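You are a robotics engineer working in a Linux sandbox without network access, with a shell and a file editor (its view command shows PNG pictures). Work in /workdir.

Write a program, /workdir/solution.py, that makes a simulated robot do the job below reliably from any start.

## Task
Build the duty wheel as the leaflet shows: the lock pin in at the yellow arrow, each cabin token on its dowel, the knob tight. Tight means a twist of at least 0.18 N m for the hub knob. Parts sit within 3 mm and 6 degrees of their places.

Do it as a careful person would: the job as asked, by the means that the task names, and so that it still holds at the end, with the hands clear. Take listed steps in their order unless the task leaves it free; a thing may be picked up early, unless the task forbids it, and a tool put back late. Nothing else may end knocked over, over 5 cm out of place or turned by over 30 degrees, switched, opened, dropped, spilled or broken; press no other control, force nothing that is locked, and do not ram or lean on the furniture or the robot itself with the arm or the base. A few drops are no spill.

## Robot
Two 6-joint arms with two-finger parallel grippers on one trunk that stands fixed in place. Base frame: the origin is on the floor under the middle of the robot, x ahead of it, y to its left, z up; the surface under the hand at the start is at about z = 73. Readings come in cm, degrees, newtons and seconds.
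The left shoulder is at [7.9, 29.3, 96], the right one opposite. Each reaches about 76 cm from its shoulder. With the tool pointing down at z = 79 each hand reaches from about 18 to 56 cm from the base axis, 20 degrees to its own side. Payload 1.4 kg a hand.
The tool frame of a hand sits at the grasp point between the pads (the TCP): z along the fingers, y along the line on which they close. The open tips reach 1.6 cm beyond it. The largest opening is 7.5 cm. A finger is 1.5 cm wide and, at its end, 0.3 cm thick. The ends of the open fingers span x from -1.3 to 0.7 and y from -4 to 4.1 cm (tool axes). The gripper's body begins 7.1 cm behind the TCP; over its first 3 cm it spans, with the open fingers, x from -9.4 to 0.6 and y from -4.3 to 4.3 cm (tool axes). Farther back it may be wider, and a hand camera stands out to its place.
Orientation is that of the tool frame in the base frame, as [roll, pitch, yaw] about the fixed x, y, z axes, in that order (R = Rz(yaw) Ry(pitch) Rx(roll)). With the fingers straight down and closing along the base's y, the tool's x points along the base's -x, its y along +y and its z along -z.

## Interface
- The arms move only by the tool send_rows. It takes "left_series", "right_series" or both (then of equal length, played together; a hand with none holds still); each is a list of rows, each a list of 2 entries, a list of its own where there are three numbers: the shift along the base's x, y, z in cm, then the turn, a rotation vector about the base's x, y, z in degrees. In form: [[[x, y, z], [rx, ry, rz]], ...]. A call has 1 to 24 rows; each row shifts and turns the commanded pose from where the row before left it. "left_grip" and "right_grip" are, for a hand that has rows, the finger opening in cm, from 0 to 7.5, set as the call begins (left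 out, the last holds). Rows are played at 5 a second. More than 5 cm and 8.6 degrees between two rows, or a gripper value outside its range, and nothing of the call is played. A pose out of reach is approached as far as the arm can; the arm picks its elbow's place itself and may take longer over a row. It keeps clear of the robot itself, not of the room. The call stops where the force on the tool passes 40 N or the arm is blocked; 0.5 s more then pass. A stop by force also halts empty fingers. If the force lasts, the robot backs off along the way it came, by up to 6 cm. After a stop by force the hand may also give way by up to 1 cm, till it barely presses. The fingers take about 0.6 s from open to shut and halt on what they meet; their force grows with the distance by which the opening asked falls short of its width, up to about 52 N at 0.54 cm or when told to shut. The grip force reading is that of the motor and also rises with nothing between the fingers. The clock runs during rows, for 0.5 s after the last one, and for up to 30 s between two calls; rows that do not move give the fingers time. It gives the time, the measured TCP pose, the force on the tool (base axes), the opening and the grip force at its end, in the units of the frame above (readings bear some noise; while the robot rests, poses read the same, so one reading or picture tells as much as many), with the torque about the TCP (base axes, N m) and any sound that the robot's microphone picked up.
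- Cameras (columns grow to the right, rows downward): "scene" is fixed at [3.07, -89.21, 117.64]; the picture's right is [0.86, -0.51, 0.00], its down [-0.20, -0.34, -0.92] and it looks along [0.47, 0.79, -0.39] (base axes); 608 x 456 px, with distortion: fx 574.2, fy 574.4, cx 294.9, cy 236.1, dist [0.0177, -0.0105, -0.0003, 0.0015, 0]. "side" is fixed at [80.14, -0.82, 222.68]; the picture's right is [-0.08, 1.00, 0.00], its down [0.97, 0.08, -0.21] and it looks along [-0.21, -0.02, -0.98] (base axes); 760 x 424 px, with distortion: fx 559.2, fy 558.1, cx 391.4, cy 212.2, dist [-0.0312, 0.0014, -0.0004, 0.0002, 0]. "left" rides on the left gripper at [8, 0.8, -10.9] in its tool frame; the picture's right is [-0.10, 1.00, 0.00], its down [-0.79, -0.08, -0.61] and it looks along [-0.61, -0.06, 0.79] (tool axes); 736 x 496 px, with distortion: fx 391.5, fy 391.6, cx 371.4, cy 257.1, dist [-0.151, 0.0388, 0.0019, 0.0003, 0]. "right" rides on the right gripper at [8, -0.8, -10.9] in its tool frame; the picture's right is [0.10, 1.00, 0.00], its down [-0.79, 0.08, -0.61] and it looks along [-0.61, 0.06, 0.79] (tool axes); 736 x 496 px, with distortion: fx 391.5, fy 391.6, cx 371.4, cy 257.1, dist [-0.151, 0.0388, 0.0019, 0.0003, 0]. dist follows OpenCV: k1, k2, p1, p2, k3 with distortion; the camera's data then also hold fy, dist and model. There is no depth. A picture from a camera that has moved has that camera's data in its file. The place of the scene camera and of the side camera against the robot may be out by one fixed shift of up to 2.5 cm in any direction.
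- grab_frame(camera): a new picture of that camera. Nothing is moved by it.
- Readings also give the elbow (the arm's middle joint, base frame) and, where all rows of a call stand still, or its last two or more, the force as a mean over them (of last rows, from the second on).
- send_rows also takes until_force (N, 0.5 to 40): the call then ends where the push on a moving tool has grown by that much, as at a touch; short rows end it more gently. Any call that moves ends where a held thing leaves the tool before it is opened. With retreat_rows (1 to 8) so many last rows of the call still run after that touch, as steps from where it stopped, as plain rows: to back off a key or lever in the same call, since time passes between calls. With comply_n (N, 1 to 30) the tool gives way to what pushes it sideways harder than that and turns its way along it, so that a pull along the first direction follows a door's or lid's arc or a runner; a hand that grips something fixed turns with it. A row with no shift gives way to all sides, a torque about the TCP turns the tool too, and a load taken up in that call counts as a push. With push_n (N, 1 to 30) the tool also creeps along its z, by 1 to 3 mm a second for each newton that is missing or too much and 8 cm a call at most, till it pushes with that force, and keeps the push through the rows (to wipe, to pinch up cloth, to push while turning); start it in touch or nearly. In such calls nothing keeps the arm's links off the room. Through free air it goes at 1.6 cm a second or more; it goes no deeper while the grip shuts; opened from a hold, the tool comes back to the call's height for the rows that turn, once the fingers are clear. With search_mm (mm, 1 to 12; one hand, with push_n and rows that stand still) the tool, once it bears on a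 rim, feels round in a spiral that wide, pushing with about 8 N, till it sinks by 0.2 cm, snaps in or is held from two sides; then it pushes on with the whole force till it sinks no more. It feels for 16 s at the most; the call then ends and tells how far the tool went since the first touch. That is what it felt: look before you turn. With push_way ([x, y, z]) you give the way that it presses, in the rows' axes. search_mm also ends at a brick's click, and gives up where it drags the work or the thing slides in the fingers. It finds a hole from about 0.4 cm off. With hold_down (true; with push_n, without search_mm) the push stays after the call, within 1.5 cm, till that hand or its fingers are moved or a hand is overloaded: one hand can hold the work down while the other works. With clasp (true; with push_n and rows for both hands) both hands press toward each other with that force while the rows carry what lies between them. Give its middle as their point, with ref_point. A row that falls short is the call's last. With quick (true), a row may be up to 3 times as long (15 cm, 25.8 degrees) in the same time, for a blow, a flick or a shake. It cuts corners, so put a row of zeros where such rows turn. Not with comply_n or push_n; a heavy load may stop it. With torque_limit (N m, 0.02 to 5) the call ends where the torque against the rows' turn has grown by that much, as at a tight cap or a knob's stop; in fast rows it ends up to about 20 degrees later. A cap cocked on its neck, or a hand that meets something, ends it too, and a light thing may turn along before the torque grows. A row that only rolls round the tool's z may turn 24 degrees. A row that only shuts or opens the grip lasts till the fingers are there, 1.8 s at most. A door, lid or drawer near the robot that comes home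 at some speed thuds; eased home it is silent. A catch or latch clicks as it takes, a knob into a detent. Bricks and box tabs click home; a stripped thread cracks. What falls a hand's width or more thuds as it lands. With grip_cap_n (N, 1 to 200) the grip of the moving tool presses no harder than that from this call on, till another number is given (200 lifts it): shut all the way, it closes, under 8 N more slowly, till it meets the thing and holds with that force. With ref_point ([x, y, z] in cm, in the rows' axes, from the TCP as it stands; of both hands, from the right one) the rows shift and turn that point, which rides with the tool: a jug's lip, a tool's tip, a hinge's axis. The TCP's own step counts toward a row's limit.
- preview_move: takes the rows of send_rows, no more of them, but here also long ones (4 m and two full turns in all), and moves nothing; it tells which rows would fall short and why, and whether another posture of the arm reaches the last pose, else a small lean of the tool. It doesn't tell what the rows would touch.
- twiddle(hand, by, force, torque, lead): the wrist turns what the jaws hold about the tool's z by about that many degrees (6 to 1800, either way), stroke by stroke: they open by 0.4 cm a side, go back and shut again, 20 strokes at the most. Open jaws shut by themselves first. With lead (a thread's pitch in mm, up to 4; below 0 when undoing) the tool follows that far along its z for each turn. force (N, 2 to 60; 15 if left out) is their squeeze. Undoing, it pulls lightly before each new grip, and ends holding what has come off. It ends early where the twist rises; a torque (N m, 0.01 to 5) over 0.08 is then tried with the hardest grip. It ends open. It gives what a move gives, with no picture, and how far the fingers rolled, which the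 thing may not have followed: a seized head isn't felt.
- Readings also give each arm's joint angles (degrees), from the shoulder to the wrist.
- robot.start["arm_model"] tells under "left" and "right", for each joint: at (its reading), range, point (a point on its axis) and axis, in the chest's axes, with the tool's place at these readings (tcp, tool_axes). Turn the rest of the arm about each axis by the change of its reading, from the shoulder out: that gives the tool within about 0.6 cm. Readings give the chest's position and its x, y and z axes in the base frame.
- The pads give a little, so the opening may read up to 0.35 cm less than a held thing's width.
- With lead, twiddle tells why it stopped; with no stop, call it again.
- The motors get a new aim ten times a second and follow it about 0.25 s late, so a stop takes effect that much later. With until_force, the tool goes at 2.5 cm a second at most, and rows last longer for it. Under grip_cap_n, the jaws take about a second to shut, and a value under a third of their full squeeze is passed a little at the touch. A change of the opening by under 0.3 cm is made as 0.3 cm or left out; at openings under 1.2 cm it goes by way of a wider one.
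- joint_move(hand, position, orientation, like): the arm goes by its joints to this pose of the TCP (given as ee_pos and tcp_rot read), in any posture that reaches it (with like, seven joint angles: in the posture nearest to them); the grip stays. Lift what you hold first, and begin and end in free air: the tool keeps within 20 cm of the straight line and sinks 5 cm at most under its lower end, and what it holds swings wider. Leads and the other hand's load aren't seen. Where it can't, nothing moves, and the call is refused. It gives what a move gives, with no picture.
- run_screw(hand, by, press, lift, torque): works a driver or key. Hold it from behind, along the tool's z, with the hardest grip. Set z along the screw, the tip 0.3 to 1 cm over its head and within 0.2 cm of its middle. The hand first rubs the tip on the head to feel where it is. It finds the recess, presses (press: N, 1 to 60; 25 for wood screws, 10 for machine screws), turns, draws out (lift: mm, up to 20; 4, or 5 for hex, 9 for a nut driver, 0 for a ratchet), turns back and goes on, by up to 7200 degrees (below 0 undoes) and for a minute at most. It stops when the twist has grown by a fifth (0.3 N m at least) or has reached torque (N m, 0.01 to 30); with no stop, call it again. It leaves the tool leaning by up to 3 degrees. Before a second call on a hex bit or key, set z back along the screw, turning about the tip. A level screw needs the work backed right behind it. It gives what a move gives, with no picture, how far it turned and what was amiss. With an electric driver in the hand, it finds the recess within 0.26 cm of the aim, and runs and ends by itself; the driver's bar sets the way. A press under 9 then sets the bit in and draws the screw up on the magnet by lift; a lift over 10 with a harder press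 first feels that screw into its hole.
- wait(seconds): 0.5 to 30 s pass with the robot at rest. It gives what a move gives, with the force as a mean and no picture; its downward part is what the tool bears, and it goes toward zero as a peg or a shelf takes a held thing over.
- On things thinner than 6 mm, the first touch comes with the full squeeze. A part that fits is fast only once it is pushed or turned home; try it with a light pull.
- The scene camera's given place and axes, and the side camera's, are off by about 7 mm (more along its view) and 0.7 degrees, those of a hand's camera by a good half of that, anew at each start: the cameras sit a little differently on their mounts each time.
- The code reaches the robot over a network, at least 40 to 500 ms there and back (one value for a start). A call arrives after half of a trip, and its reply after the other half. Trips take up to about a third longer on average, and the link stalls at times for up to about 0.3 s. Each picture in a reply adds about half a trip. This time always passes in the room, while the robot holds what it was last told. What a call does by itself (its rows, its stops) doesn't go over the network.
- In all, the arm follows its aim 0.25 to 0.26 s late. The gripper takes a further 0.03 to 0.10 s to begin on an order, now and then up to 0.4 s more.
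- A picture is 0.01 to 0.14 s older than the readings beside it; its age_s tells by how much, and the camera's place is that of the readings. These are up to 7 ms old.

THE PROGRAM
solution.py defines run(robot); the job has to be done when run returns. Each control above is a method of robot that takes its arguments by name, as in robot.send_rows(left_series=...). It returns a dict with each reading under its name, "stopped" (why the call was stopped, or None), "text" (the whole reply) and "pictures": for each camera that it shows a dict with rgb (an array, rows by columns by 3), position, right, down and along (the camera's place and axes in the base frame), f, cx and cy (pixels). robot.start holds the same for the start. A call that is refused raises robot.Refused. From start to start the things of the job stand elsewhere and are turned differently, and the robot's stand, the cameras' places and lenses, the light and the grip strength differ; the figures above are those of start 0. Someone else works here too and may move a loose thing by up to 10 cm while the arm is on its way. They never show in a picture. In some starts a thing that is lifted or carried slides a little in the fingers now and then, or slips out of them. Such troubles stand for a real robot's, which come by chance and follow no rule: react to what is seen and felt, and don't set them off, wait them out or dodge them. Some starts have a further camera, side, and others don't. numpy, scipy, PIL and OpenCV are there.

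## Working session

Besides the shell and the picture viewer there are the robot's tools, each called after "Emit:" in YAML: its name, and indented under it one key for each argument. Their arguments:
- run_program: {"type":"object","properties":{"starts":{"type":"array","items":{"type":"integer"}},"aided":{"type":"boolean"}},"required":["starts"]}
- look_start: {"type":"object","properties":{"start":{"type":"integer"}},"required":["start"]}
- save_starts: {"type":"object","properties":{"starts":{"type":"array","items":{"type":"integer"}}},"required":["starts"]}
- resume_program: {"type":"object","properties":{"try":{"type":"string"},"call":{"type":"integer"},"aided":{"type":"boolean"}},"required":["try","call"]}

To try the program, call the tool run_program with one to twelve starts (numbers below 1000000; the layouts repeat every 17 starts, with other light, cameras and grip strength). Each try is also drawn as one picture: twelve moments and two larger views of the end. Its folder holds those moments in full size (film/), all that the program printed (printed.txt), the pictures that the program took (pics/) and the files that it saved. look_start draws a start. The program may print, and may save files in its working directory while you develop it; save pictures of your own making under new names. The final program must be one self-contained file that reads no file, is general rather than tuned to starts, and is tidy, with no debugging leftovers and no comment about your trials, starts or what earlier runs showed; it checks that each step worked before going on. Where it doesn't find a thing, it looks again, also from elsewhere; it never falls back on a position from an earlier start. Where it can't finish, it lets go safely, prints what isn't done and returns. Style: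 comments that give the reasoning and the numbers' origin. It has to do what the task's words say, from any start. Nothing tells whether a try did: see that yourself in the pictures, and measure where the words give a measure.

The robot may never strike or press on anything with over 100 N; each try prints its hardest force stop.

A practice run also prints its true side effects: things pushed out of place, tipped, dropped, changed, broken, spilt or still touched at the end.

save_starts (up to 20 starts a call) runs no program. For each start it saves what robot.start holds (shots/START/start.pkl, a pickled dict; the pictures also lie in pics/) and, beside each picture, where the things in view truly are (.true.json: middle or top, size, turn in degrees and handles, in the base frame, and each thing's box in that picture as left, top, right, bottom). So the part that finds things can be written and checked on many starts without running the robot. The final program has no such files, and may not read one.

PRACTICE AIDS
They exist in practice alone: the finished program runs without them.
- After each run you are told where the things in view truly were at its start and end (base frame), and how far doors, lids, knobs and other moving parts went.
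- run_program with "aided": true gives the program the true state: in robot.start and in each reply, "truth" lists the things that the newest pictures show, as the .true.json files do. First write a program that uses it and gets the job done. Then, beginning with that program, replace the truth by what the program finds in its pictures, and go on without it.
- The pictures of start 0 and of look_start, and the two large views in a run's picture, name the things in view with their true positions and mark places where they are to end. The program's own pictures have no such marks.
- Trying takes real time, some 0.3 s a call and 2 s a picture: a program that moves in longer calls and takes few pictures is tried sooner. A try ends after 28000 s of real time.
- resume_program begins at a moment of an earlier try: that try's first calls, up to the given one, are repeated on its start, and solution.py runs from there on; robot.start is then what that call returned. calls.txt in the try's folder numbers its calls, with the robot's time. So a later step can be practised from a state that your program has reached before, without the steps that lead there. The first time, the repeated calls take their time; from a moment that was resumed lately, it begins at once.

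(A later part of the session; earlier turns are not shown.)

```bash
cd /workdir && cat src/70_job.py
```

```text
# ------------------------------------------------------------------ the job

ORDER = ["spacer", "disc", "pin", *TOKENS, "collar", "knob"]
# Over the board's top: where each part's foot ends, and the top of the peg or hole that takes it.
SEAT = {**{name: 1.7 for name in TOKENS}, "spacer": 0.0, "disc": 0.9, "pin": -0.9, "collar": 3.3, "knob": 4.1}
ENTRY = {**{name: 2.58 for name in TOKENS}, "spacer": 5.05, "disc": 5.05, "pin": 1.7, "collar": 5.05, "knob": 5.05}
STEP = 4.0  # where the stud's threaded end widens into its shank
# Spots (x, y) and yaws for the hand cameras, chosen so that their pictures together cover the table.
SWEEP = {"left": [(34, 22, 60), (46, 42, 60), (66, 30, 0), (34, 26, 0), (46, 14, -60), (46, 42, -90)],
         "right": [(66, -30, 60), (46, -42, 60), (46, -30, -60), (26, -30, -60), (50, -42, -90)]}


class Table:
    """What is known of the things on the table, and the looking that keeps it up to date."""

    def __init__(self, robot):
        self.robot = robot
        self.hands = [Hand(robot, "left"), Hand(robot, "right")]
        self.board, self.lost = None, False
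        self.disc = Pose([0, 0, SEAT["disc"]])  # in the board's frame, once it is on the stud
        self.loose, self.built, self.dropped = {}, [], set()
        self.leaflet = None
        self.bare = np.zeros(GRID.shape[:2], bool)

    # ---- the first look round

    def survey(self):
        """Look at the board and over the table with both hands; calibrate them and find all things."""
        rough = find_board(fixed_view(self.robot.grab_frame(camera="scene")["pictures"]["scene"]))
        middle = rough.place if rough else np.array([50, 0, BOARD_TOP])  # else look straight ahead
        shots = []
        self.hands[1].glide(PARK["right"])
        for hand in self.hands:
            places = [(middle, *angles) for angles in BOARD_VIEWS]
            places += [([x, y, TABLE], 40, yaw) for x, y, yaw in SWEEP[hand.side]]
            for q in (viewpoint(hand, *place) for place in places):
                if q is not None:
                    hand.glide(q)
                    shots.append((hand, hand.look()))
            hand.glide(PARK[hand.side])
        self.study(shots)

    def study(self, shots):
        for hand in self.hands:
            own = [view for other, view in shots if other is hand]
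            hand.find_lens([view.picture for view in own])
            hand.gain = hand.gain * np.median([table_gain(view) for view in own], axis=0)
        # Two or three views give a first calibration, with which the board is easily found in the others.
        sightings = {}
        for first in (True, False, False):
            for k, (hand, shot) in enumerate(shots):
                if first and sum(entry[0] is hand for entry in sightings.values()) >= 3:
                    continue
                view = hand.view_of(shot.picture, shot.read)
                seen = search_board(view) if first else fit_board(view, self.board)
                if seen and (first or seen.share > 0.8 and seen.count > 180):
                    sightings[k] = hand, view.read, Pose(view.place, view.axes).inverse() * seen
            if not sightings:
                raise Trouble("the board is nowhere to be seen")
            self.board = calibrate(self.hands, list(sightings.values()))
        for hand in self.hands:
            if sum(entry[0] is hand for entry in sightings.values()) < 3:
                raise Trouble(f"the {hand.side} camera did not find the board")
        views = [hand.view_of(shot.picture, shot.read) for hand, shot in shots]
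        for name in ORDER:
            self.note_best(name, views)
        self.map_table(views)

    def note_best(self, name, views):
        """Believe the clearest and nearest sight of a part."""
        found = [(pose.score - 0.002 * norm(pose.place - view.place), pose) for view in views
                 for pose in self.spot(view, name)]
        if found:
            self.loose[name] = max(found, key=lambda entry: entry[0])[1]
        return bool(found)

    def spot(self, view, name):
        """Clear sights of a part; shadows, print and other things of its colour score 0.6 at most."""
        found = []
        for level in (TABLE, BOARD_TOP, BOARD_TOP + SEAT["blue"])[:3 if name in self.dropped else 1]:
            poses = [spot_disc(view, level)] if name == "disc" else spot_parts(view, name, level)
            found += [pose for pose in poses if pose and pose.score > 0.72 and self.level_at(pose.place) == level]
        return sorted(found, key=lambda pose: -pose.score)

    def level_at(self, place):
        across = self.board.local(place)[:2]
        if "disc" in self.built and norm(across) < 10:
            return BOARD_TOP + SEAT["blue"]
        return BOARD_TOP if np.abs(across).max() < 15 else TABLE

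    def refresh(self, view):
        """Someone may have moved the loose parts: note those that are now seen elsewhere nearby."""
        for name, last in self.loose.items():
            for pose in self.spot(view, name)[:1]:
                if 2 < norm((pose.place - last.place)[:2]) < 16 and norm(pose.place - view.place) < 45:
                    trace("moved", name, last.place, pose.place)
                    self.loose[name] = pose

    def search(self, name, near):
        """Look for a part round the given place, then over the whole table."""
        spots = []
        if near is not None:
            hand = self.nearest_first(near)[0]
            rounds = [(0, 0, 0), (-8, 0, 0), (8, 0, 0), (0, 0, 70), (0, 0, -70)]
            spots += [(hand, [near[0] + x, near[1] + y, TABLE], 34, yaw) for x, y, yaw in rounds]
        for hand in self.hands[::-1 if name in ("disc", "pin") else 1]:
            spots += [(hand, [x, y, TABLE], 40, yaw) for x, y, yaw in SWEEP[hand.side]]
            spots += [(hand, self.board.place, 34, yaw) for yaw in (50, -50)]
        for hand, *spot in spots:
            view = self.overlook(hand, *spot)
            if view:
                keep("search " + name, view)
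                self.refresh(view)
                if self.note_best(name, [view]):
                    return
        raise Trouble(f"the {name} is nowhere to be seen")

    def map_table(self, views):
        """Where the table is bare, and where the leaflet stands: the largest white patch beside the board."""
        count, paper, table = np.zeros((3, *GRID.shape[:2]))
        for view in views:
            white, seen = view.plan(view.mask("paper"), TABLE)
            count += seen
            paper += seen * white
            table += seen * view.plan(view.mask("table"), TABLE)[0]
        self.bare = table > 0.5 * count + 0.1
        white = (paper > 0.4 * count + 0.1) & (table < 0.2 * count)
        white &= np.linalg.norm(GRID[..., :2] - self.board.place[:2], axis=-1) < 45
        if "disc" in self.loose:
            white &= np.linalg.norm(GRID[..., :2] - self.loose["disc"].place[:2], axis=-1) > 12
        _, labels, stats, _ = cv2.connectedComponentsWithStats(
            cv2.morphologyEx(np.uint8(white), cv2.MORPH_OPEN, np.ones((3, 3))))
        if len(stats) > 1:
            cells = GRID[labels == 1 + stats[1:, cv2.CC_STAT_AREA].argmax()]
            self.leaflet = Solid(cells, TABLE + 27, taper=0.3)  # it leans back

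    def clear_spots(self, name):
        """Bare places in easy reach where a part can be set down for a new grip."""
        radius = PROFILE[name][0][0] + 2.5
        size = 2 * int(radius / CELL) + 1
        bare = cv2.erode(np.uint8(self.bare), cv2.getStructuringElement(cv2.MORPH_ELLIPSE, (size, size)))
        places = GRID[::4, ::4][bare[::4, ::4] > 0] + TABLE * UP
        solids = [solid for solid in self.solids(name) if solid not in BODY]
        places = [place for place in places if place[0] > 26 and min(solid.gap(place[None] - UP) for solid in solids) > 0
                  and np.abs(self.board.local(place)[:2]).max() > 15 + radius
                  and all(norm(place - pose.place) > radius + PROFILE[other][0][0] + 1
                          for other, pose in self.loose.items() if other != name)]
        spots = []
        for place in sorted(places, key=lambda place: max(hand.distance(place) for hand in self.hands)):
            if all(norm(place - other) > 7 for other in spots):
                spots.append(place)
        return spots[:8]

    # ---- the wheel as it grows

    def seat(self, name):
        """Where a part's foot belongs, in the board's frame."""
        middle = self.disc.at(dowel_of(name)) if name in TOKENS else self.disc.at(LOCK) if name == "pin" else (0, 0)
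        return np.array([middle[0], middle[1], SEAT[name]])

    def solids(self, but=None):
        corners = self.board.at([[x, y, 0] for x in (-15, 15) for y in (-15, 15)])
        solids = BODY + [Solid(corners, BOARD_TOP - 0.3)] + [self.leaflet] * (self.leaflet is not None)
        if but not in ("spacer", "disc", "collar", "knob"):
            solids.append(round_solid(self.board, STUD))
        poses = {**self.loose, **{name: self.board * Pose(self.seat(name)) for name in self.built}}
        for name, pose in poses.items():
            if name == "disc":
                solids += [round_solid(pose, HUB)] * (but not in ("disc", "collar"))
                solids += [round_solid(pose, [(10, 0.5)])] * (but != "disc")
            elif name != but:
                solids.append(round_solid(pose, PROFILE[name]))
        return solids

    def wheel_marks(self, view, pose):
        """Marks of the board and marks of the disc with its tokens, each less those that nearer things hide."""
        hidden, upper = np.zeros_like(view.hidden), []
        parts = {name: PROFILE[name] for name in self.built}
        if "disc" in parts:
            del parts["spacer"]
            parts["disc"] = HUB + [(0.4, 4.15)]  # with the stud
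        for name in sorted(parts, key=lambda name: norm(pose.at(self.seat(name)) - view.place)):
            seat = Pose(self.seat(name))
            if name in TOKENS:
                upper += [marks.moved(seat).without(view, pose, hidden) for marks in part_marks(view, pose * seat, name)]
            if name == "disc":
                upper += [marks.moved(self.disc).without(view, pose, hidden) for marks in hub_marks(view, pose * self.disc)]
            hidden = np.maximum(hidden, grown(silhouette(view, pose * seat, parts[name]), 3))
        if "disc" in parts:
            disc = pose * self.disc
            upper += [marks.moved(self.disc).without(view, pose, hidden)
                      for marks in mounted_rim_marks(view, disc) + face_marks(view, disc)]
            hidden = np.maximum(hidden, grown(silhouette(view, disc, PROFILE["disc"]), 3))
        return [marks.without(view, pose, hidden) for marks in board_marks(view, pose)], upper

    def locate(self, view, covered=None, touched=False):
        """Fit the wheel to a view.  In the pose returned, seat() gives the true places of pegs and holes."""
        pose = board = fit(view, self.board, lambda pose: sum(self.wheel_marks(view, pose), []),
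                           [0.6, 0.6, 0.25, 0.4, 0.4, 1.5], (14, 9, 6, 4, 2.5, 2), covered)
        if "disc" in self.built:  # it has two degrees of play on the pin, and tips by three under a touch
            pose = fit(view, board, lambda pose: self.wheel_marks(view, pose)[1],
                       [0.2] * 3 + [2] * 3 if touched else [0.1, 0.1, 0.05, 0.2, 0.2, 2], (18, 12, 8, 5, 3, 2), covered)
        keep("wheel", view, pose)
        if pose.share < 0.5 or pose.count < 30:
            self.lost = True
            raise Trouble("the board is not where it was")
        if board.share > 0.7:
            self.board = Pose([*board.place[:2], BOARD_TOP], rot_z(board.yaw))
        return pose

    def overlook(self, hand, place, distance, yaw=0.0):
        """A view of a place from a comfortable distance; None if this hand cannot get one."""
        q = viewpoint(hand, place, distance, yaw)
        if q is None:
            return None
        self.give_way_to(hand)
        self.travel(hand, q)
        return hand.look()

    def find_wheel(self):
        """Look for the board anew, from farther off."""
        for distance, yaw in ((36, 0), (34, 50), (34, -50), (44, 0)):
            for hand in self.nearest_first(self.board.place):
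                view = self.overlook(hand, self.board.place, distance, yaw)
                pose = view and search_board(view, None if "disc" not in self.built else view.mask("cream"))
                if pose and pose.count > 100:
                    self.board = Pose([*pose.place[:2], BOARD_TOP], rot_z(pose.yaw))
                    self.lost = False
                    return
        raise Trouble("the board is nowhere to be seen")

    # ---- getting about

    def nearest_first(self, place):
        return sorted(self.hands, key=lambda hand: hand.distance(place))

    def park(self, hand):
        if np.abs(hand.q - PARK[hand.side]).max() > 8:
            self.travel(hand, PARK[hand.side])

    def travel(self, hand, q, opening=None, load=None, but=None):
        """Glide to q, by way of poses drawn up toward the parked one if the straight way is not clear."""
        points = hand_points(max(hand.opening, opening or 0))
        if load is not None:
            points = np.vstack([points, load])
        solids = self.solids(but) + [slab(0, 99, TABLE + 2.8)]  # with the pin's holder, which is not looked for

        def room(path):
            return min(solid.gap(forward(hand.shoulder, q).at(points)) for q in path for solid in solids)

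        def drawn_up(q, share):
            return q + share * (PARK[hand.side] - q) * [0, 1, 1, 1, 1, 0]

        wanted, paths = min(2.0, room([hand.q, q]) - 0.3), []
        for share in (0, 0.12, 0.25, 0.5, 1):
            stops = [hand.q, drawn_up(hand.q, share), drawn_up(q, share), q] if share else [hand.q, q]
            path = [step for a, b in zip(stops, stops[1:]) for step in joint_path(a, b)]
            paths.append((room(path), path))
            if paths[-1][0] > wanted:
                break
        hand.follow(max(paths, key=lambda entry: entry[0])[1], opening)

    def give_way_to(self, hand):
        self.park(self.hands[1 - self.hands.index(hand)])
```

```bash
cd /workdir && sed -n 1,290p src/80_work.py
```

```text
class Job(Table):
    """Picking parts up and putting them on the wheel."""

    def __init__(self, robot):
        super().__init__(robot)
        self.grasp = None  # the one in use
        self.failures = []  # the grasps that came to nothing
        self.near = None  # where the part in work was last
        self.aligned = self.tight = False
        self.knob_height = None

    # ---- planning

    def grasps(self, name):
        """All grasps of a part with their costs.  Upright is best; the more like a failed one, the worse."""
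        for hand, pitch in itertools.product(self.hands, PITCHES):
            failed = sum(0.4 + 0.6 * (abs(grasp.pitch - pitch) < 6) for grasp in self.failures
                         if grasp.name == name and grasp.hand is hand)
            yield abs(pitch) / 30 + max(failed - 1, 0), Grasp(hand, name, pitch)

    def routes(self, name, start, end):
        """Cost, grasp and the two yaws of each way to take a part from one place to another."""
        solids = self.solids(name)
        for cost, grasp in self.grasps(name):
            takes = grasp.stances(start, solids, grasp.opening, grasp.rise)
            puts = grasp.stances(end, solids, grasp.width + 1.1, ENTRY[name] - SEAT[name] + 2) if takes else []
            for (take, take_yaw), (put, put_yaw) in itertools.product(takes, puts):
                yield cost + take + put, grasp, take_yaw, put_yaw

    def plan(self, name):
        """The best route to the part's seat, or else to a clear spot from which there is a good one.

        Returns the route and that spot.
        """
        start, seat = self.loose[name], self.board.at(self.seat(name))

        def cost(route):
            # The disc is best turned to the arrow on its way; what is left has to be turned on the stud.
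            return route[0] + (name == "disc") * abs(wrap(start.yaw + route[3] - route[2] - self.board.yaw)) / 60

        def best(a, b):
            return min(self.routes(name, a, b), key=cost, default=(np.inf,))

        direct = best(start.place, seat)
        options = [(direct[0], direct, None)]
        if direct[0] > 4.5:
            for spot in self.clear_spots(name):
                first = best(start.place, spot)
                if first[0] < np.inf:
                    options.append((0.5 * first[0] + best(spot, seat)[0] + 2.5, first, spot))
        total, route, spot = min(options, key=lambda option: option[0])
        if total == np.inf:
            raise Trouble(f"no hand can get at the {name}")
        return route, spot

    def above(self, hand, point, place, axes, rise):
        """Joints for a pose so high over a place, drawn back toward the shoulder as far as reach demands."""
        back = rot_z(hand.bearing(place)) @ [-1, 0, 0]
        for distance in np.arange(0, 8, 0.5):
            q = hand.joints_for(point, place + rise * UP + distance * back, axes)
            if q is not None:
                return q
        raise Trouble(f"the {hand.side} hand cannot get over its work")

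    # ---- taking and leaving

    def lift(self, hand, point, straight, rise):
        """Take a point of the tool straight up until clear, then on to the whole rise."""
        place, axes = hand.pose.at(point), hand.pose.axes
        path = [hand.reach(point, place + height * UP, axes) for height in np.arange(0.3, straight + 0.5, 0.8)]
        end = self.above(hand, point, place, axes, max(rise, straight + 1))
        hand.follow(path + joint_path(path[-1], end)[1:])

    def sight(self, view, name, leeway):
        """A loose part where it was last seen, give or take the leeway, or else wherever it now is nearby."""
        guess = self.loose.pop(name)
        if name == "disc":
            pose = fit_disc(view, guess, (leeway, leeway, 0.2, 0.4, 0.4, 4))
            pose.score = pose.share
        else:
            pose = fit_part(view, guess, name, leeway, (20, 12, 7, 4, 2.5, 2))
        if pose.score < 0.72:
            nearby = [other for other in self.spot(view, name) if norm(other.place - guess.place) < 16]
            pose = nearby[0] if nearby else pose
        keep(f"{name} {pose.score:.2f}", view, pose)
        if pose.score < 0.42 and pose.share < 0.75:  # the hand's own shadow can leave nothing but the outline
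            raise Trouble(f"the {name} is not where it was")
        self.loose[name] = pose
        return pose

    def approach(self, grasp, yaw, opening):
        """Come over a part and look at it; False if it or a neighbour has been moved since the plan was made."""
        hand, name = grasp.hand, grasp.name
        self.give_way_to(hand)
        self.travel(hand, self.above(hand, grasp.foot, self.loose[name].place, grasp.axes(yaw), 6.5), opening)
        before = dict(self.loose)
        view = hand.look()
        self.refresh(view)
        part = self.sight(view, name, 1.0)
        trace("far", part.place, part.score)
        return all(norm(pose.place - before[other].place) < 2 for other, pose in self.loose.items()
                   if norm(pose.place - part.place) < 18)

    def pick(self, grasp, yaw):
        hand, name, axes = grasp.hand, grasp.name, grasp.axes(yaw)
        part = self.loose[name]
        for height, slack in ((0.7, 0), (0, 1), (0, 1), (0, 1), (0, 1.3), (0, 1.3), (0, 1.7), (0, 2.2)):
            hand.lower(grasp.foot, part.place + height * UP, axes, grasp.rise - height)
            last, part = part, self.sight(hand.look(), name, 0.4)
            if norm(part.place - last.place) > 1.2:
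                raise Trouble(f"the {name} has been moved")
            miss = (part.place - hand.pose.at(grasp.foot)) @ rot_z(yaw)
            trace("near", part.place, part.score, "miss", miss + height * UP, "J3 %.0f" % hand.q[2])
            if (np.abs(miss) < slack * np.array([0.22, 0.3, 0.17])).all():
                break
            if height or -0.6 < miss[2] < grasp.height - 0.05:  # the tips touch neither table nor part
                hand.learn()
        else:
            raise Trouble(f"the fingers do not get round the {name}")
        if not hand.shut(grasp.width, 45):
            raise Trouble(f"the fingers missed the {name}")
        grasp.held, grasp.origin = hand.pose.inverse() * part, (part.place, yaw)
        grasp.held.place[1] = 0
        del self.loose[name]
        self.lift(grasp.hand, grasp.foot, 3 if name == "pin" else 1.5, 6)
        self.feel(grasp)

    def feel(self, grasp):
        """The fingers go on closing when a part has slipped out of them."""
        if grasp.hand.opening < grasp.width - 0.6:
            raise Trouble(f"the {grasp.name} has slipped out")

    def release(self, grasp):
        """Take the push off first, or the hand would spring on as it lets go."""
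        grasp.hand.grip(None, 2)
        grasp.hand.grip(grasp.width + 1.1, 4)
        grasp.held = None
        self.lift(grasp.hand, grasp.foot, grasp.rise - 1, 6)

    def carry(self, grasp, place, yaw, rise):
        load = grasp.held.at(lathe(PROFILE[grasp.name] + SHANK * (grasp.name == "pin"), count=24))
        self.travel(grasp.hand, self.above(grasp.hand, grasp.held.place, place, grasp.axes(yaw), rise), load=load)

    def see_held(self, grasp, view, covered=None):
        """Measure how the part sits in the fingers; returns its pose in this view."""
        name, local, last = grasp.name, view.within(view.tool), grasp.held
        self.feel(grasp)

        def refit(slide, swing, reach):
            # The pads centre and square the part, but it can slide along them and swing about their axis.
            leeway = [slide, slide / 4, slide, 3 * slide, swing, 3 * slide]
            return fit(local, last, lambda pose: part_marks(local, pose, name), leeway,
                       [r for r in (30, 16, 9, 6, 4, 2.5, 2) if r <= reach], covered)

        def merit(pose):
            # A wide search may catch an edge or a shadow behind the part, so the farther it leads, the better it has to do.
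            return pose.share - 0.35 * norm(pose.place - last.place) - 0.03 * angle_between(pose.axes[:, 2], last.axes[:, 2])

        if name == "disc":
            best = fit_disc(local, last, [0.3] * 3 + [2, 2, 3])
        else:
            best = max((refit(0.25, swing, reach) for swing in (0.05, 4) for reach in (4, 9, 16, 30)), key=merit)
            if grasp.measured:  # it seldom moves, and shadows near the seat would only blur what is known
                still = refit(1e-3, 1e-3, 2)
                best = best if merit(best) > still.share + 0.15 else still
        keep(f"held {best.share:.2f} {best.count}", view, best)
        grasp.held, grasp.measured = best, best.share > 0.8 or grasp.measured
        trace("  held", grasp.held.place - grasp.foot, "up", turn_of(turn_onto(grasp.axes(0).T @ UP, grasp.held.axes[:, 2]))[:2], best.share, best.count)
        return view.tool * best

    def set_down(self, grasp, spot, yaw):
        hand, name = grasp.hand, grasp.name
        self.carry(grasp, spot, yaw, 5)
        view = hand.look()
        part = self.see_held(grasp, view)
        axes = turn_onto(part.axes[:, 2], UP) @ view.tool.axes
        hand.rehearse(grasp.held.place, spot, axes)
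        hand.lower(grasp.held.place, spot, axes, 2.5, 0.3)
        self.loose[name] = Pose([*hand.pose.at(grasp.held.place)[:2], spot[2]], rot_z((hand.pose * grasp.held).yaw))
        self.release(grasp)
        self.sight(hand.look(), name, 0.5)

    def draw_near(self, name):
        """Drag a part that lies at the end of the arm's reach, with the shut fingertips pressed on its top."""
        part = self.loose[name]
        hand = self.nearest_first(part.place)[0]
        yaw, outer = hand.bearing(part.place), 1 if hand.side == "left" else -1
        # Rolled a quarter turn, the hand has its camera beside it instead of below, and reaches 4 cm farther.
        axes, tip = tool_axes(yaw, 52) @ rot_z(90 * outer), np.array([0.1, -0.3 * outer, 1.7])
        inward = rot_z(yaw) @ [-1, 0, 0]
        self.give_way_to(hand)
        self.travel(hand, self.above(hand, tip, part.place + 3 * inward, axes, 8), 3.0)
        top = self.sight(hand.look(), name, 1.0).place + HEIGHT[name] * UP
        places = [top + inward * distance for distance in np.arange(0, PROFILE[name][-1][0] - 0.3, 0.2)]
        place = next((place for place in places if hand.joints_for(tip, place, axes) is not None), None)
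        if place is None:
            raise Trouble(f"the {name} is out of reach")
        hand.shut(0, 20)
        hand.rehearse(tip, place, axes)
        keep("drag", hand.look())
        hand.lower(tip, place, axes, 2.5, 1.2)  # the arm gives 3 N for each centimetre
        keep("drag", hand.look())
        trace("drag", hand.pose.at(tip) - place, hand.reply[hand.side + "_ft_force"], hand.q)
        hand.follow([hand.reach(tip, place - 1.2 * UP + distance * inward, axes) for distance in 7 * eased(10)])
        keep("drag", hand.look())
        trace("drag", hand.pose.at(tip) - place, hand.reply[hand.side + "_ft_force"], hand.q)
        self.loose[name] = Pose(part.place + 6.5 * inward, part.axes)
        self.lift(hand, tip, 1, 6)

    # ---- putting on

    def lookalikes(self, view, name):
        """The stretch of the picture where a part shows no edge, because a like colour lies behind it."""
        covered = np.zeros_like(view.hidden)
        if name == "pin":
            covered += silhouette(view, self.board * self.disc, [(1.3, 0.5), (1.3, 0.9)], LOCK[:2])
        for other in set(LOOKALIKES.get(name, ())) & set(self.built):
            covered += silhouette(view, self.board * Pose(self.seat(other)), PROFILE[other])
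        return grown(covered, 4)

    def aim(self, grasp, wheel=None, touched=True):
        """One look at part and wheel: the wheel's pose, the part's foot on it, and tool axes that set it upright."""
        view = grasp.hand.look()
        part = self.see_held(grasp, view, self.lookalikes(view, grasp.name))
        if wheel is None:
            wheel = self.locate(view, grown(silhouette(view, part, PROFILE[grasp.name]), 4), touched)
        trace("  at", (wheel.local(part.place) - self.seat(grasp.name)) @ wheel.axes.T, "lean", angle_between(part.axes[:, 2], wheel.axes[:, 2]),
              "wheel", wheel.place, wheel.lean, wheel.share, wheel.count, "F", grasp.hand.reply[grasp.hand.side + "_ft_force"], "J3 %.0f" % grasp.hand.q[2])
        return wheel, wheel.local(part.place), turn_onto(part.axes[:, 2], wheel.axes[:, 2]) @ view.tool.axes

    def enter(self, grasp, yaw, known=None):
        """Try the way down in the air until it ends true, then go on down it.

        A part that lands on the rim only rests there lightly, and is tried again a little aside.
        """
        hand, name = grasp.hand, grasp.name
        entry = np.r_[self.seat(name)[:2], ENTRY[name]]
        self.carry(grasp, self.board.at(entry), yaw, 2.8)
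        wheel, foot, axes = self.aim(grasp, known, False)
        # The knob sinks by only 0.22 cm, so it is first set on the stud off centre, to see how high that reads.
        rim, drop, tries = (0, 0.11, [0.5 * grasp.axes(yaw)[:, 1], *TRIES]) if name == "knob" else (entry[2], 0.4, TRIES)
        for shift in tries:
            for _ in range(4):
                hand.rehearse(grasp.held.place, wheel.at(entry + shift), axes)
                wheel, foot, axes = self.aim(grasp, known, False)
                if norm((foot - entry - shift)[:2]) < 0.2 and abs(foot[2] - entry[2] - 0.7) < 0.35:
                    break
            hand.lower(grasp.held.place, wheel.at(entry + shift), axes, 2.5, 0.7 if name == "knob" else 1.0)
            foot = self.aim(grasp, known)[1]
            if foot[2] < rim - drop:
                return wheel, foot[2], axes
            rim = max(rim, min(foot[2], entry[2] + 0.15))
            trace("MISSED")
        raise Trouble(f"the {name} did not go in")

    def put_on(self, grasp, yaw, known=None):
        """Enter the part and press it home, rocking it where it catches on the stud's step or a hole's rim."""
        hand, name = grasp.hand, grasp.name
        wheel, height, axes = self.enter(grasp, yaw, known)
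        middle, last, stuck = self.seat(name) * [1, 1, 0], np.inf, 0
        while height > SEAT[name] + 0.3 and name != "knob":
            if height < last - 0.25:
                goal = max(height - (1.2 if height > STEP - 0.4 else 4), SEAT[name] - 0.4)
                hand.slide(grasp.held.place, wheel.at(middle + goal * UP), axes, step=0.7)
            elif stuck < 8:
                stuck += 1
                trace("ROCK")
                place, across = wheel.at(middle + (height - 0.8 - 0.12 * stuck) * UP), rot_z(50 * stuck) * 0.3
                hand.follow([hand.reach(grasp.held.place, place + across @ way, axes) for way in ROCKING])
            else:
                raise Trouble(f"the {name} does not go home")
            last = height
            height = self.aim(grasp, known)[1][2]
        turned = wrap((hand.pose * grasp.held).yaw - wheel.yaw)
        self.release(grasp)
        return turned

    def seated(self, view, name):
        """Whether the view shows the part in its place; the knob may be anywhere along its thread."""
        wheel = self.locate(view)
        seat = self.seat(name) + (0.7 * UP if name == "knob" and not self.tight else 0)
        part = fit_part(view, wheel * Pose(seat), name, 0.3, covered=self.lookalikes(view, name))
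        keep(f"done {part.score:.2f}", view, part)
        miss = wheel.local(part.place) - seat
        trace("done", name, miss, part.score, part.share, "ray", (part.place - view.place) / norm(part.place - view.place))
        return part.score > 0.5 and norm(miss[:2]) < 0.3 and abs(miss[2]) < 0.3

    def check(self, hand, name):
```

```bash
cd /workdir && sed -n 290,540p src/80_work.py; cat w/harness.py w/e4.py w/build.sh
```

```text
    def check(self, hand, name):
        """Confirm a part that was just let go; if in doubt, look again from elsewhere."""
        if self.seated(hand.look(), name):
            return
        for yaw in (0, 50, -50):
            view = self.overlook(hand, self.board.at(self.seat(name)), 24, yaw)
            if view and self.seated(view, name):
                return
        self.built.remove(name)
        self.dropped.add(name)
        raise Trouble(f"the {name} did not stay in its place")

    # ---- the disc

    def measure_disc(self, view):
        """Fit board and disc each by itself, to learn how the disc is turned on its stud."""
        reaches = (14, 9, 6, 4, 2.5, 2)
        rough = fit(view, self.board * self.disc, lambda pose: mounted_rim_marks(view, pose), [0.5, 0.5, 0.3, 0.5, 0.5, 1], (25, 12, 6))
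        disc = fit(view, rough * self.disc.inverse(), lambda pose: self.wheel_marks(view, pose)[1], [0.5, 0.5, 0.3, 0.5, 0.5, 3], reaches)
        board = fit(view, Pose(disc.place, self.board.axes), lambda pose: self.wheel_marks(view, pose)[0],
                    [0.15, 0.15, 0.25, 0.4, 0.4, 1.5], reaches)
        keep("disc", view, disc, board)
        seen = board.inverse() * disc * self.disc
        trace("disc", seen.place, seen.yaw, seen.lean, disc.share, disc.count, board.share, board.count)
        if min(disc.share, board.share) < 0.6 or norm(seen.place - SEAT["disc"] * UP) > 0.6:
            raise Trouble("the disc is not down on its stud")
        self.board = Pose([*board.place[:2], BOARD_TOP], rot_z(board.yaw))
        self.disc = Pose(SEAT["disc"] * UP, rot_z(seen.yaw))
        return board * seen

    def twisting_stance(self, name):
        """The grasp that can turn a part on the stud through the widest angle, and its least and greatest yaw."""
        place, solids = self.board.at(self.seat(name)), self.solids(name)
        options = []
        for cost, grasp in self.grasps(name):
            yaws = sorted(yaw for cost, yaw in grasp.stances(place, solids, grasp.opening, grasp.rise) if cost < 2.4)
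            for run in np.split(yaws, np.flatnonzero(np.diff(yaws) > 11) + 1):
                if len(run) > 4:
                    options.append((min(run[-1] - run[0], 150) - 30 * cost, grasp, run[0], run[-1]))
        if not options:
            raise Trouble(f"no hand can turn the {name}")
        return max(options, key=lambda option: option[0])[1:]

    def turn_disc(self):
        grasp, low, high = self.twisting_stance("disc")
        self.grasp, hand = grasp, grasp.hand
        self.give_way_to(hand)
        for _ in range(8):
            by = float(np.clip(-self.disc.yaw, low - high, high - low))
            yaw = (low + high - by) / 2
            place = self.board.at(self.seat("disc"))
            self.travel(hand, self.above(hand, grasp.foot, place, grasp.axes(yaw), 7), grasp.opening, but="disc")
            disc = self.measure_disc(hand.look())
            self.aligned = abs(self.disc.yaw) < 0.7
            if self.aligned:
                return
            by = float(np.clip(-self.disc.yaw, low - high, high - low))
            hand.lower(grasp.foot, disc.place + 0.2 * UP, grasp.axes(yaw), 4.2)
            hand.learn()
            if not hand.shut(grasp.width, 20):
                raise Trouble("the fingers missed the hub")
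            start = hand.pose
            hand.twist(grasp.foot, start.at(grasp.foot), start.axes, by, step=5)
            turned = turn_of(hand.pose.axes @ start.axes.T)[2]
            trace("turned", by, turned)
            self.disc = Pose(self.disc.place, rot_z(turned) @ self.disc.axes)
            self.release(grasp)
        raise Trouble("the red hole does not come to the arrow")

    # ---- the knob

    def see_knob(self, hand, height):
        """The knob's foot and its height over the board, from between the open fingers."""
        view = hand.look()
        wheel = self.locate(view)
        knob = fit_part(view, wheel * Pose(height * UP), "knob", 0.3, covered=self.lookalikes(view, "knob"))
        keep(f"knob {knob.score:.2f}", view, knob)
        foot = wheel.local(knob.place)
        trace("knob", foot, knob.score, knob.share, "board", self.board.place, self.board.yaw)
        if knob.share < 0.5 or norm(foot[:2]) > 0.5:
            self.check(hand, "knob")
            raise Trouble("the knob was lost from sight")
        return wheel.at(foot[2] * UP), foot[2]

    def screw_knob(self):
        """Run the knob down its thread stroke by stroke, then tighten it.

        The grip serves as a slip clutch.  At 8 N it lets go at some 0.15 N m, far too little to turn
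        the board along; at 28 N it passes 0.4 N m, twice what is asked.
        """
        grasp, low, high = self.twisting_stance("knob")
        self.grasp, hand = grasp, grasp.hand
        stroke, middle = min(high - low, 180), (low + high) / 2
        point = grasp.foot - 0.25 * grasp.axes(0).T @ UP  # a little higher than for carrying, well clear of the hub
        first = grasp.axes(middle + stroke / 2)
        trace("screw", hand.side, grasp.pitch, low, high)
        self.give_way_to(hand)
        self.travel(hand, self.above(hand, point, self.board.at(4.8 * UP), first, 4.5), 5.4, but="knob")
        place, height = self.see_knob(hand, self.knob_height)
        hand.lower(point, place, first, 3.2)
        # What the hand misses by at the start of a stroke, and how far the knob seems to move in the
        # course of one: that is the error left in the arm's calibration, and the stroke follows it.
        lead, drift, swung = np.zeros(3), np.zeros(3), False
        for count in range(int(3600 / stroke)):  # the knob needs six turns
            place, self.knob_height = self.see_knob(hand, self.knob_height)
            miss = place - hand.pose.at(point)
            trace("   miss", miss)
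            lead += 0.7 * miss * swung
            if norm(miss * [1, 1, 0.6]) > 0.55:
                hand.lower(point, place, first, 3.2)
                hand.learn()
            if not hand.shut(grasp.width, 8):
                raise Trouble("the fingers missed the knob")
            swung = True
            sink = THREAD * stroke / 360 * UP
            hand.twist(point, place, first, -stroke, drift - sink)
            trace("   stroke", drift, hand.pose.at(point) - place, "F", hand.reply[hand.side + "_ft_force"], "T", hand.reply[hand.side + "_wrist_torque"], hand.reply[hand.side + "_grasp_force"])
            hand.grip(5.4, 2)
            if count < 2:
                drift = (self.see_knob(hand, self.knob_height)[0] - place) * [1, 1, 0]
            self.knob_height -= sink[2] * (self.knob_height > SEAT["knob"])
            if self.knob_height > SEAT["knob"] + 0.1:
                hand.twist(point, place + drift, rot_z(-stroke) @ first, stroke, lead - drift - sink)
            elif self.tighten(grasp, point, place + drift / 2, grasp.axes(middle + 15)):
                self.tight = True
                self.release(grasp)
                return self.check(hand, "knob")
            else:
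                hand.twist(point, place + drift / 2, grasp.axes(middle - 5), stroke / 2 + 5, lead - drift / 2 - sink)
        raise Trouble("the knob does not come tight")

    def tighten(self, grasp, point, place, axes):
        """A short turn with a firm grip; True if the twist then shows that the knob is tight."""
        hand = grasp.hand
        start = hand.pose
        hand.twist(point, start.at(point), start.axes, turn_of(axes @ start.axes.T)[2], place - start.at(point))
        if not hand.shut(grasp.width, 28):
            raise Trouble("the fingers missed the knob")
        for turned, by in ((0, -20), (-20, -10)):  # the twist rises by 0.02 N m a degree
            hand.twist(point, place, rot_z(turned) @ axes, by, step=2.5)
            twist = hand.reply[hand.side + "_wrist_torque"][2]
            trace("   TWIST", hand.reply[hand.side + "_wrist_torque"], "lag", turn_of(hand.pose.axes @ (rot_z(turned + by) @ axes).T), hand.reply[hand.side + "_grasp_force"])
            if twist < 0.22 and not turned:  # friction alone reads up to 0.1
                break
        if twist < 0.3:
            hand.grip(5.4, 3)
        return twist >= 0.3

    # ---- the steps in their order

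    def add(self, name):
        """Take the part one step toward its seat."""
        if name not in self.loose:
            self.search(name, self.near)
        self.near = self.loose[name].place
        # Beyond 66 cm the elbow would be too straight to aim well; the pin would topple if it were dragged.
        if name != "pin" and min(hand.distance(self.near) for hand in self.hands) > 66:
            trace("=====", name, "DRAG")
            return self.draw_near(name)
        route, spot = self.plan(name)
        cost, grasp, take_yaw, put_yaw = route
        self.grasp, hand, known = grasp, grasp.hand, None
        trace("=====", name, cost, hand.side, grasp.pitch, take_yaw, put_yaw, spot)
        if name == "disc" and spot is None:
            # The disc will hide the board from this hand's camera, so the way down is tried without it.
            self.give_way_to(hand)
            place = self.board.at(ENTRY[name] * UP)
            self.travel(hand, self.above(hand, grasp.foot, place, grasp.axes(put_yaw), 2.7), grasp.opening)
            hand.rehearse(grasp.foot, place, grasp.axes(put_yaw))
            known = self.locate(hand.look())
        if not self.approach(grasp, take_yaw, grasp.opening):
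            return
        self.pick(grasp, take_yaw)
        if spot is not None:
            return self.set_down(grasp, spot, put_yaw)
        turned = self.put_on(grasp, put_yaw, known)
        self.built.append(name)
        self.knob_height = 4.8
        if name == "disc":
            self.disc = Pose(SEAT[name] * UP, rot_z(turned))
            self.measure_disc(hand.look())
        else:
            self.check(hand, name)

    def recover(self):
        """Get the hand clear and empty after a step has gone wrong."""
        grasp, self.grasp = self.grasp, None
        if grasp is not None:
            hand, name = grasp.hand, grasp.name
            self.failures.append(grasp)
            self.aligned &= name != "pin"
            holding = grasp.held is not None and hand.opening > grasp.width - 0.6
            if not holding:
                if grasp.held is not None:
                    self.near, grasp.held = hand.pose.at(grasp.foot), None
                    self.dropped.add(name)
                hand.grip(grasp.opening)
            foot = hand.pose.at(grasp.foot)
            on_stud = norm(self.board.local(foot)[:2]) < 3
            self.lift(grasp.hand, grasp.foot, max(BOARD_TOP + 5.5 - foot[2], 0.5) if on_stud else 3, 5)
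            if holding:
                self.grasp = grasp
                self.set_down(grasp, *grasp.origin)
        for hand in self.hands:
            if hand.astray:
                self.park(hand)
                hand.regain()
        if self.lost:
            self.find_wheel()

    def next_step(self):
        """What the leaflet asks for next, in words and as a call; None when the wheel is built."""
        for name in ORDER:
            if name == "pin" and name not in self.built and not self.aligned:
                return "turn the red hole to the arrow", self.turn_disc
            if name not in self.built:
                return f"put on the {name}", functools.partial(self.add, name)
        return None if self.tight else ("tighten the knob", self.screw_knob)

    def build(self):
        attempts, mend = collections.Counter(), False
        while step := self.next_step():
            words, action = step
            attempts[words] += 1
            if attempts[words] > 9:
                raise Trouble(f"nine attempts to {words} have failed")
            try:
                if mend:
                    self.recover()
                mend, self.grasp = False, None
                checkpoint(self, f"{words.split()[0]}_{words.split()[-1]}{attempts[words]}")
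                action()
            except Trouble as trouble:
                trace("TROUBLE", trouble)
                mend = True


THREAD = 0.125  # the knob sinks by so many cm a turn
# Sideways shifts (cm) of the tries to enter a part.  Its chamfer takes up 0.14, so rings 0.17 apart leave no gap.
TRIES = [rot_z(angle) @ [radius, 0, 0] for radius, angles in
         ((0, (0, 0)), (0.17, (0, 180, 60, 240, 120, 300)), (0.34, range(0, 360, 40))) for angle in angles]
ROCKING = [np.array([x, y, 0]) for x, y in ((0, 0), (1, 0), (1, 0), (0, 0), (-1, 0), (-1, 0), (0, 0),
                                            (0, 1), (0, 1), (0, 0), (0, -1), (0, -1), (0, 0))]


# ======== development harness
import pickle, os, sys, time, traceback
np.set_printoptions(precision=2, suppress=True, linewidth=200)
class Proxy:
    calls=0; t=0; log=None; pics=0
    def __init__(s,robot): Proxy.robot=robot; s.start=robot.start; s.Refused=robot.Refused
    def __getattr__(s,n):
        if n.startswith('__'): raise AttributeError(n)
        f=getattr(Proxy.robot,n)
        def call(**k):
            r=f(**k); Proxy.calls+=1; Proxy.t=r.get('t',Proxy.t)
            if n=='grab_frame': Proxy.pics+=1
            if r.get('truth'): TRUTH.update({t['name']:t for t in r['truth']})
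            return r
        return call
    def __reduce__(s): return (_proxy,())
TRUTH={}
def _proxy(): return Proxy.me
def trace(*a):
    if Proxy.log is None: Proxy.log=open('trace.txt','w')
    f=lambda x: f'{x:.2f}' if isinstance(x,(float,np.floating)) else str(x)
    print(f'[{Proxy.calls} {Proxy.t:.0f}s]',*map(f,a),file=Proxy.log,flush=True)
def keep(tag,v,*poses):
    if Proxy.log is None: return
    os.makedirs('dbg',exist_ok=True)
    if not hasattr(v,'dbg'):
        v.dbg=np.ascontiguousarray(np.uint8(v.rgb.clip(0,255))[:,:,::-1]); v.tag=f'{Proxy.calls:04d}'
        cs,_=cv2.findContours(np.uint8(v.hidden>.5),cv2.RETR_LIST,cv2.CHAIN_APPROX_NONE); cv2.drawContours(v.dbg,cs,-1,(0,200,200),1)
        pickle.dump(dict(pic=v.picture,place=v.place,axes=v.axes,tool=(v.tool.place,v.tool.axes),hidden=np.packbits(v.hidden>.5),gain=v.gain),open(f'dbg/{v.tag}.pkl','wb')) if SAVE_RAW else None
    for q in poses:
        if q is None or not hasattr(q,'rows'): continue
        for r,m in zip(q.rows,q.miss):
            x,y=np.int32(r[3:5]+.5); cv2.rectangle(v.dbg,(int(x),int(y)),(int(x)+1,int(y)),(0,255,0) if r[7] and abs(m)<1.2 else (0,0,255) if r[7] else (255,0,0),-1)
    v.txt=getattr(v,'txt',0)+1; cv2.putText(v.dbg,f'{v.tag} {tag}',(5,495-14*v.txt),0,.45,(255,255,255))
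    cv2.imwrite(f'dbg/{v.tag}.jpg',v.dbg,[cv2.IMWRITE_JPEG_QUALITY,93])
SAVE_RAW=True
def checkpoint(job,tag):
    for h in job.hands: h.reply={k:v for k,v in h.reply.items() if k not in('pictures','truth')}
    def dump(o):
        if isinstance(o,Pose): return ('P',o.place,o.axes)
        if isinstance(o,(Hand,Solid,Grasp)): return ('O',type(o).__name__,{k:dump(v) for k,v in o.__dict__.items() if k!='robot' and k!='hand'})
        if isinstance(o,dict): return {k:dump(v) for k,v in o.items()}
        if isinstance(o,list): return [dump(v) for v in o]
        return o
    pickle.dump((Proxy.calls,dump({k:v for k,v in job.__dict__.items() if k!='robot'})),open(f'state_{tag}.pkl','wb')); trace('CHECKPOINT',tag)
def restore(cls,robot,path):
    def load(o):
        if isinstance(o,tuple) and len(o)==3 and isinstance(o[0],str) and o[0]=='P': return Pose(o[1],o[2])
        if isinstance(o,tuple) and len(o)==3 and isinstance(o[0],str) and o[0]=='O':
            x=object.__new__(globals()[o[1]]); x.__dict__.update(load(o[2]))
            if o[1]=='Hand': x.robot=robot
            return x
        if isinstance(o,dict): return {k:load(v) for k,v in o.items()}
        if isinstance(o,list): return [load(v) for v in o]
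        return o
    Proxy.calls,d=pickle.load(open(path,'rb')); job=cls(robot) if robot is not None and False else object.__new__(cls)
    job.__dict__.update(load(d)); job.robot=robot
    return job
def guarded(f):
    def run(robot):
        robot=Proxy.me=Proxy(robot)
        try: f(robot)
        except Exception as e:
            trace('CRASH',traceback.format_exc()); print('CRASH',e)
    return run


@guarded
def run(robot):
    job=Job(robot); job.survey()
    trace({n:p.place for n,p in job.loose.items()})
    try: job.build()
    except Trouble as e: trace('GIVE UP',e); print('GIVE UP',e); return
    for hand in job.hands: job.park(hand)
    trace('FINISHED')
#!/bin/bash
# usage: build.sh [dev file]  -> solution.py (with harness) ; always writes w/sol.py
cd /workdir
cat src/[0-9]*.py w/harness.py > w/sol.py
if [ -n "$1" ]; then cat w/sol.py "$@" > solution.py; fi
python -m py_compile w/sol.py solution.py
```

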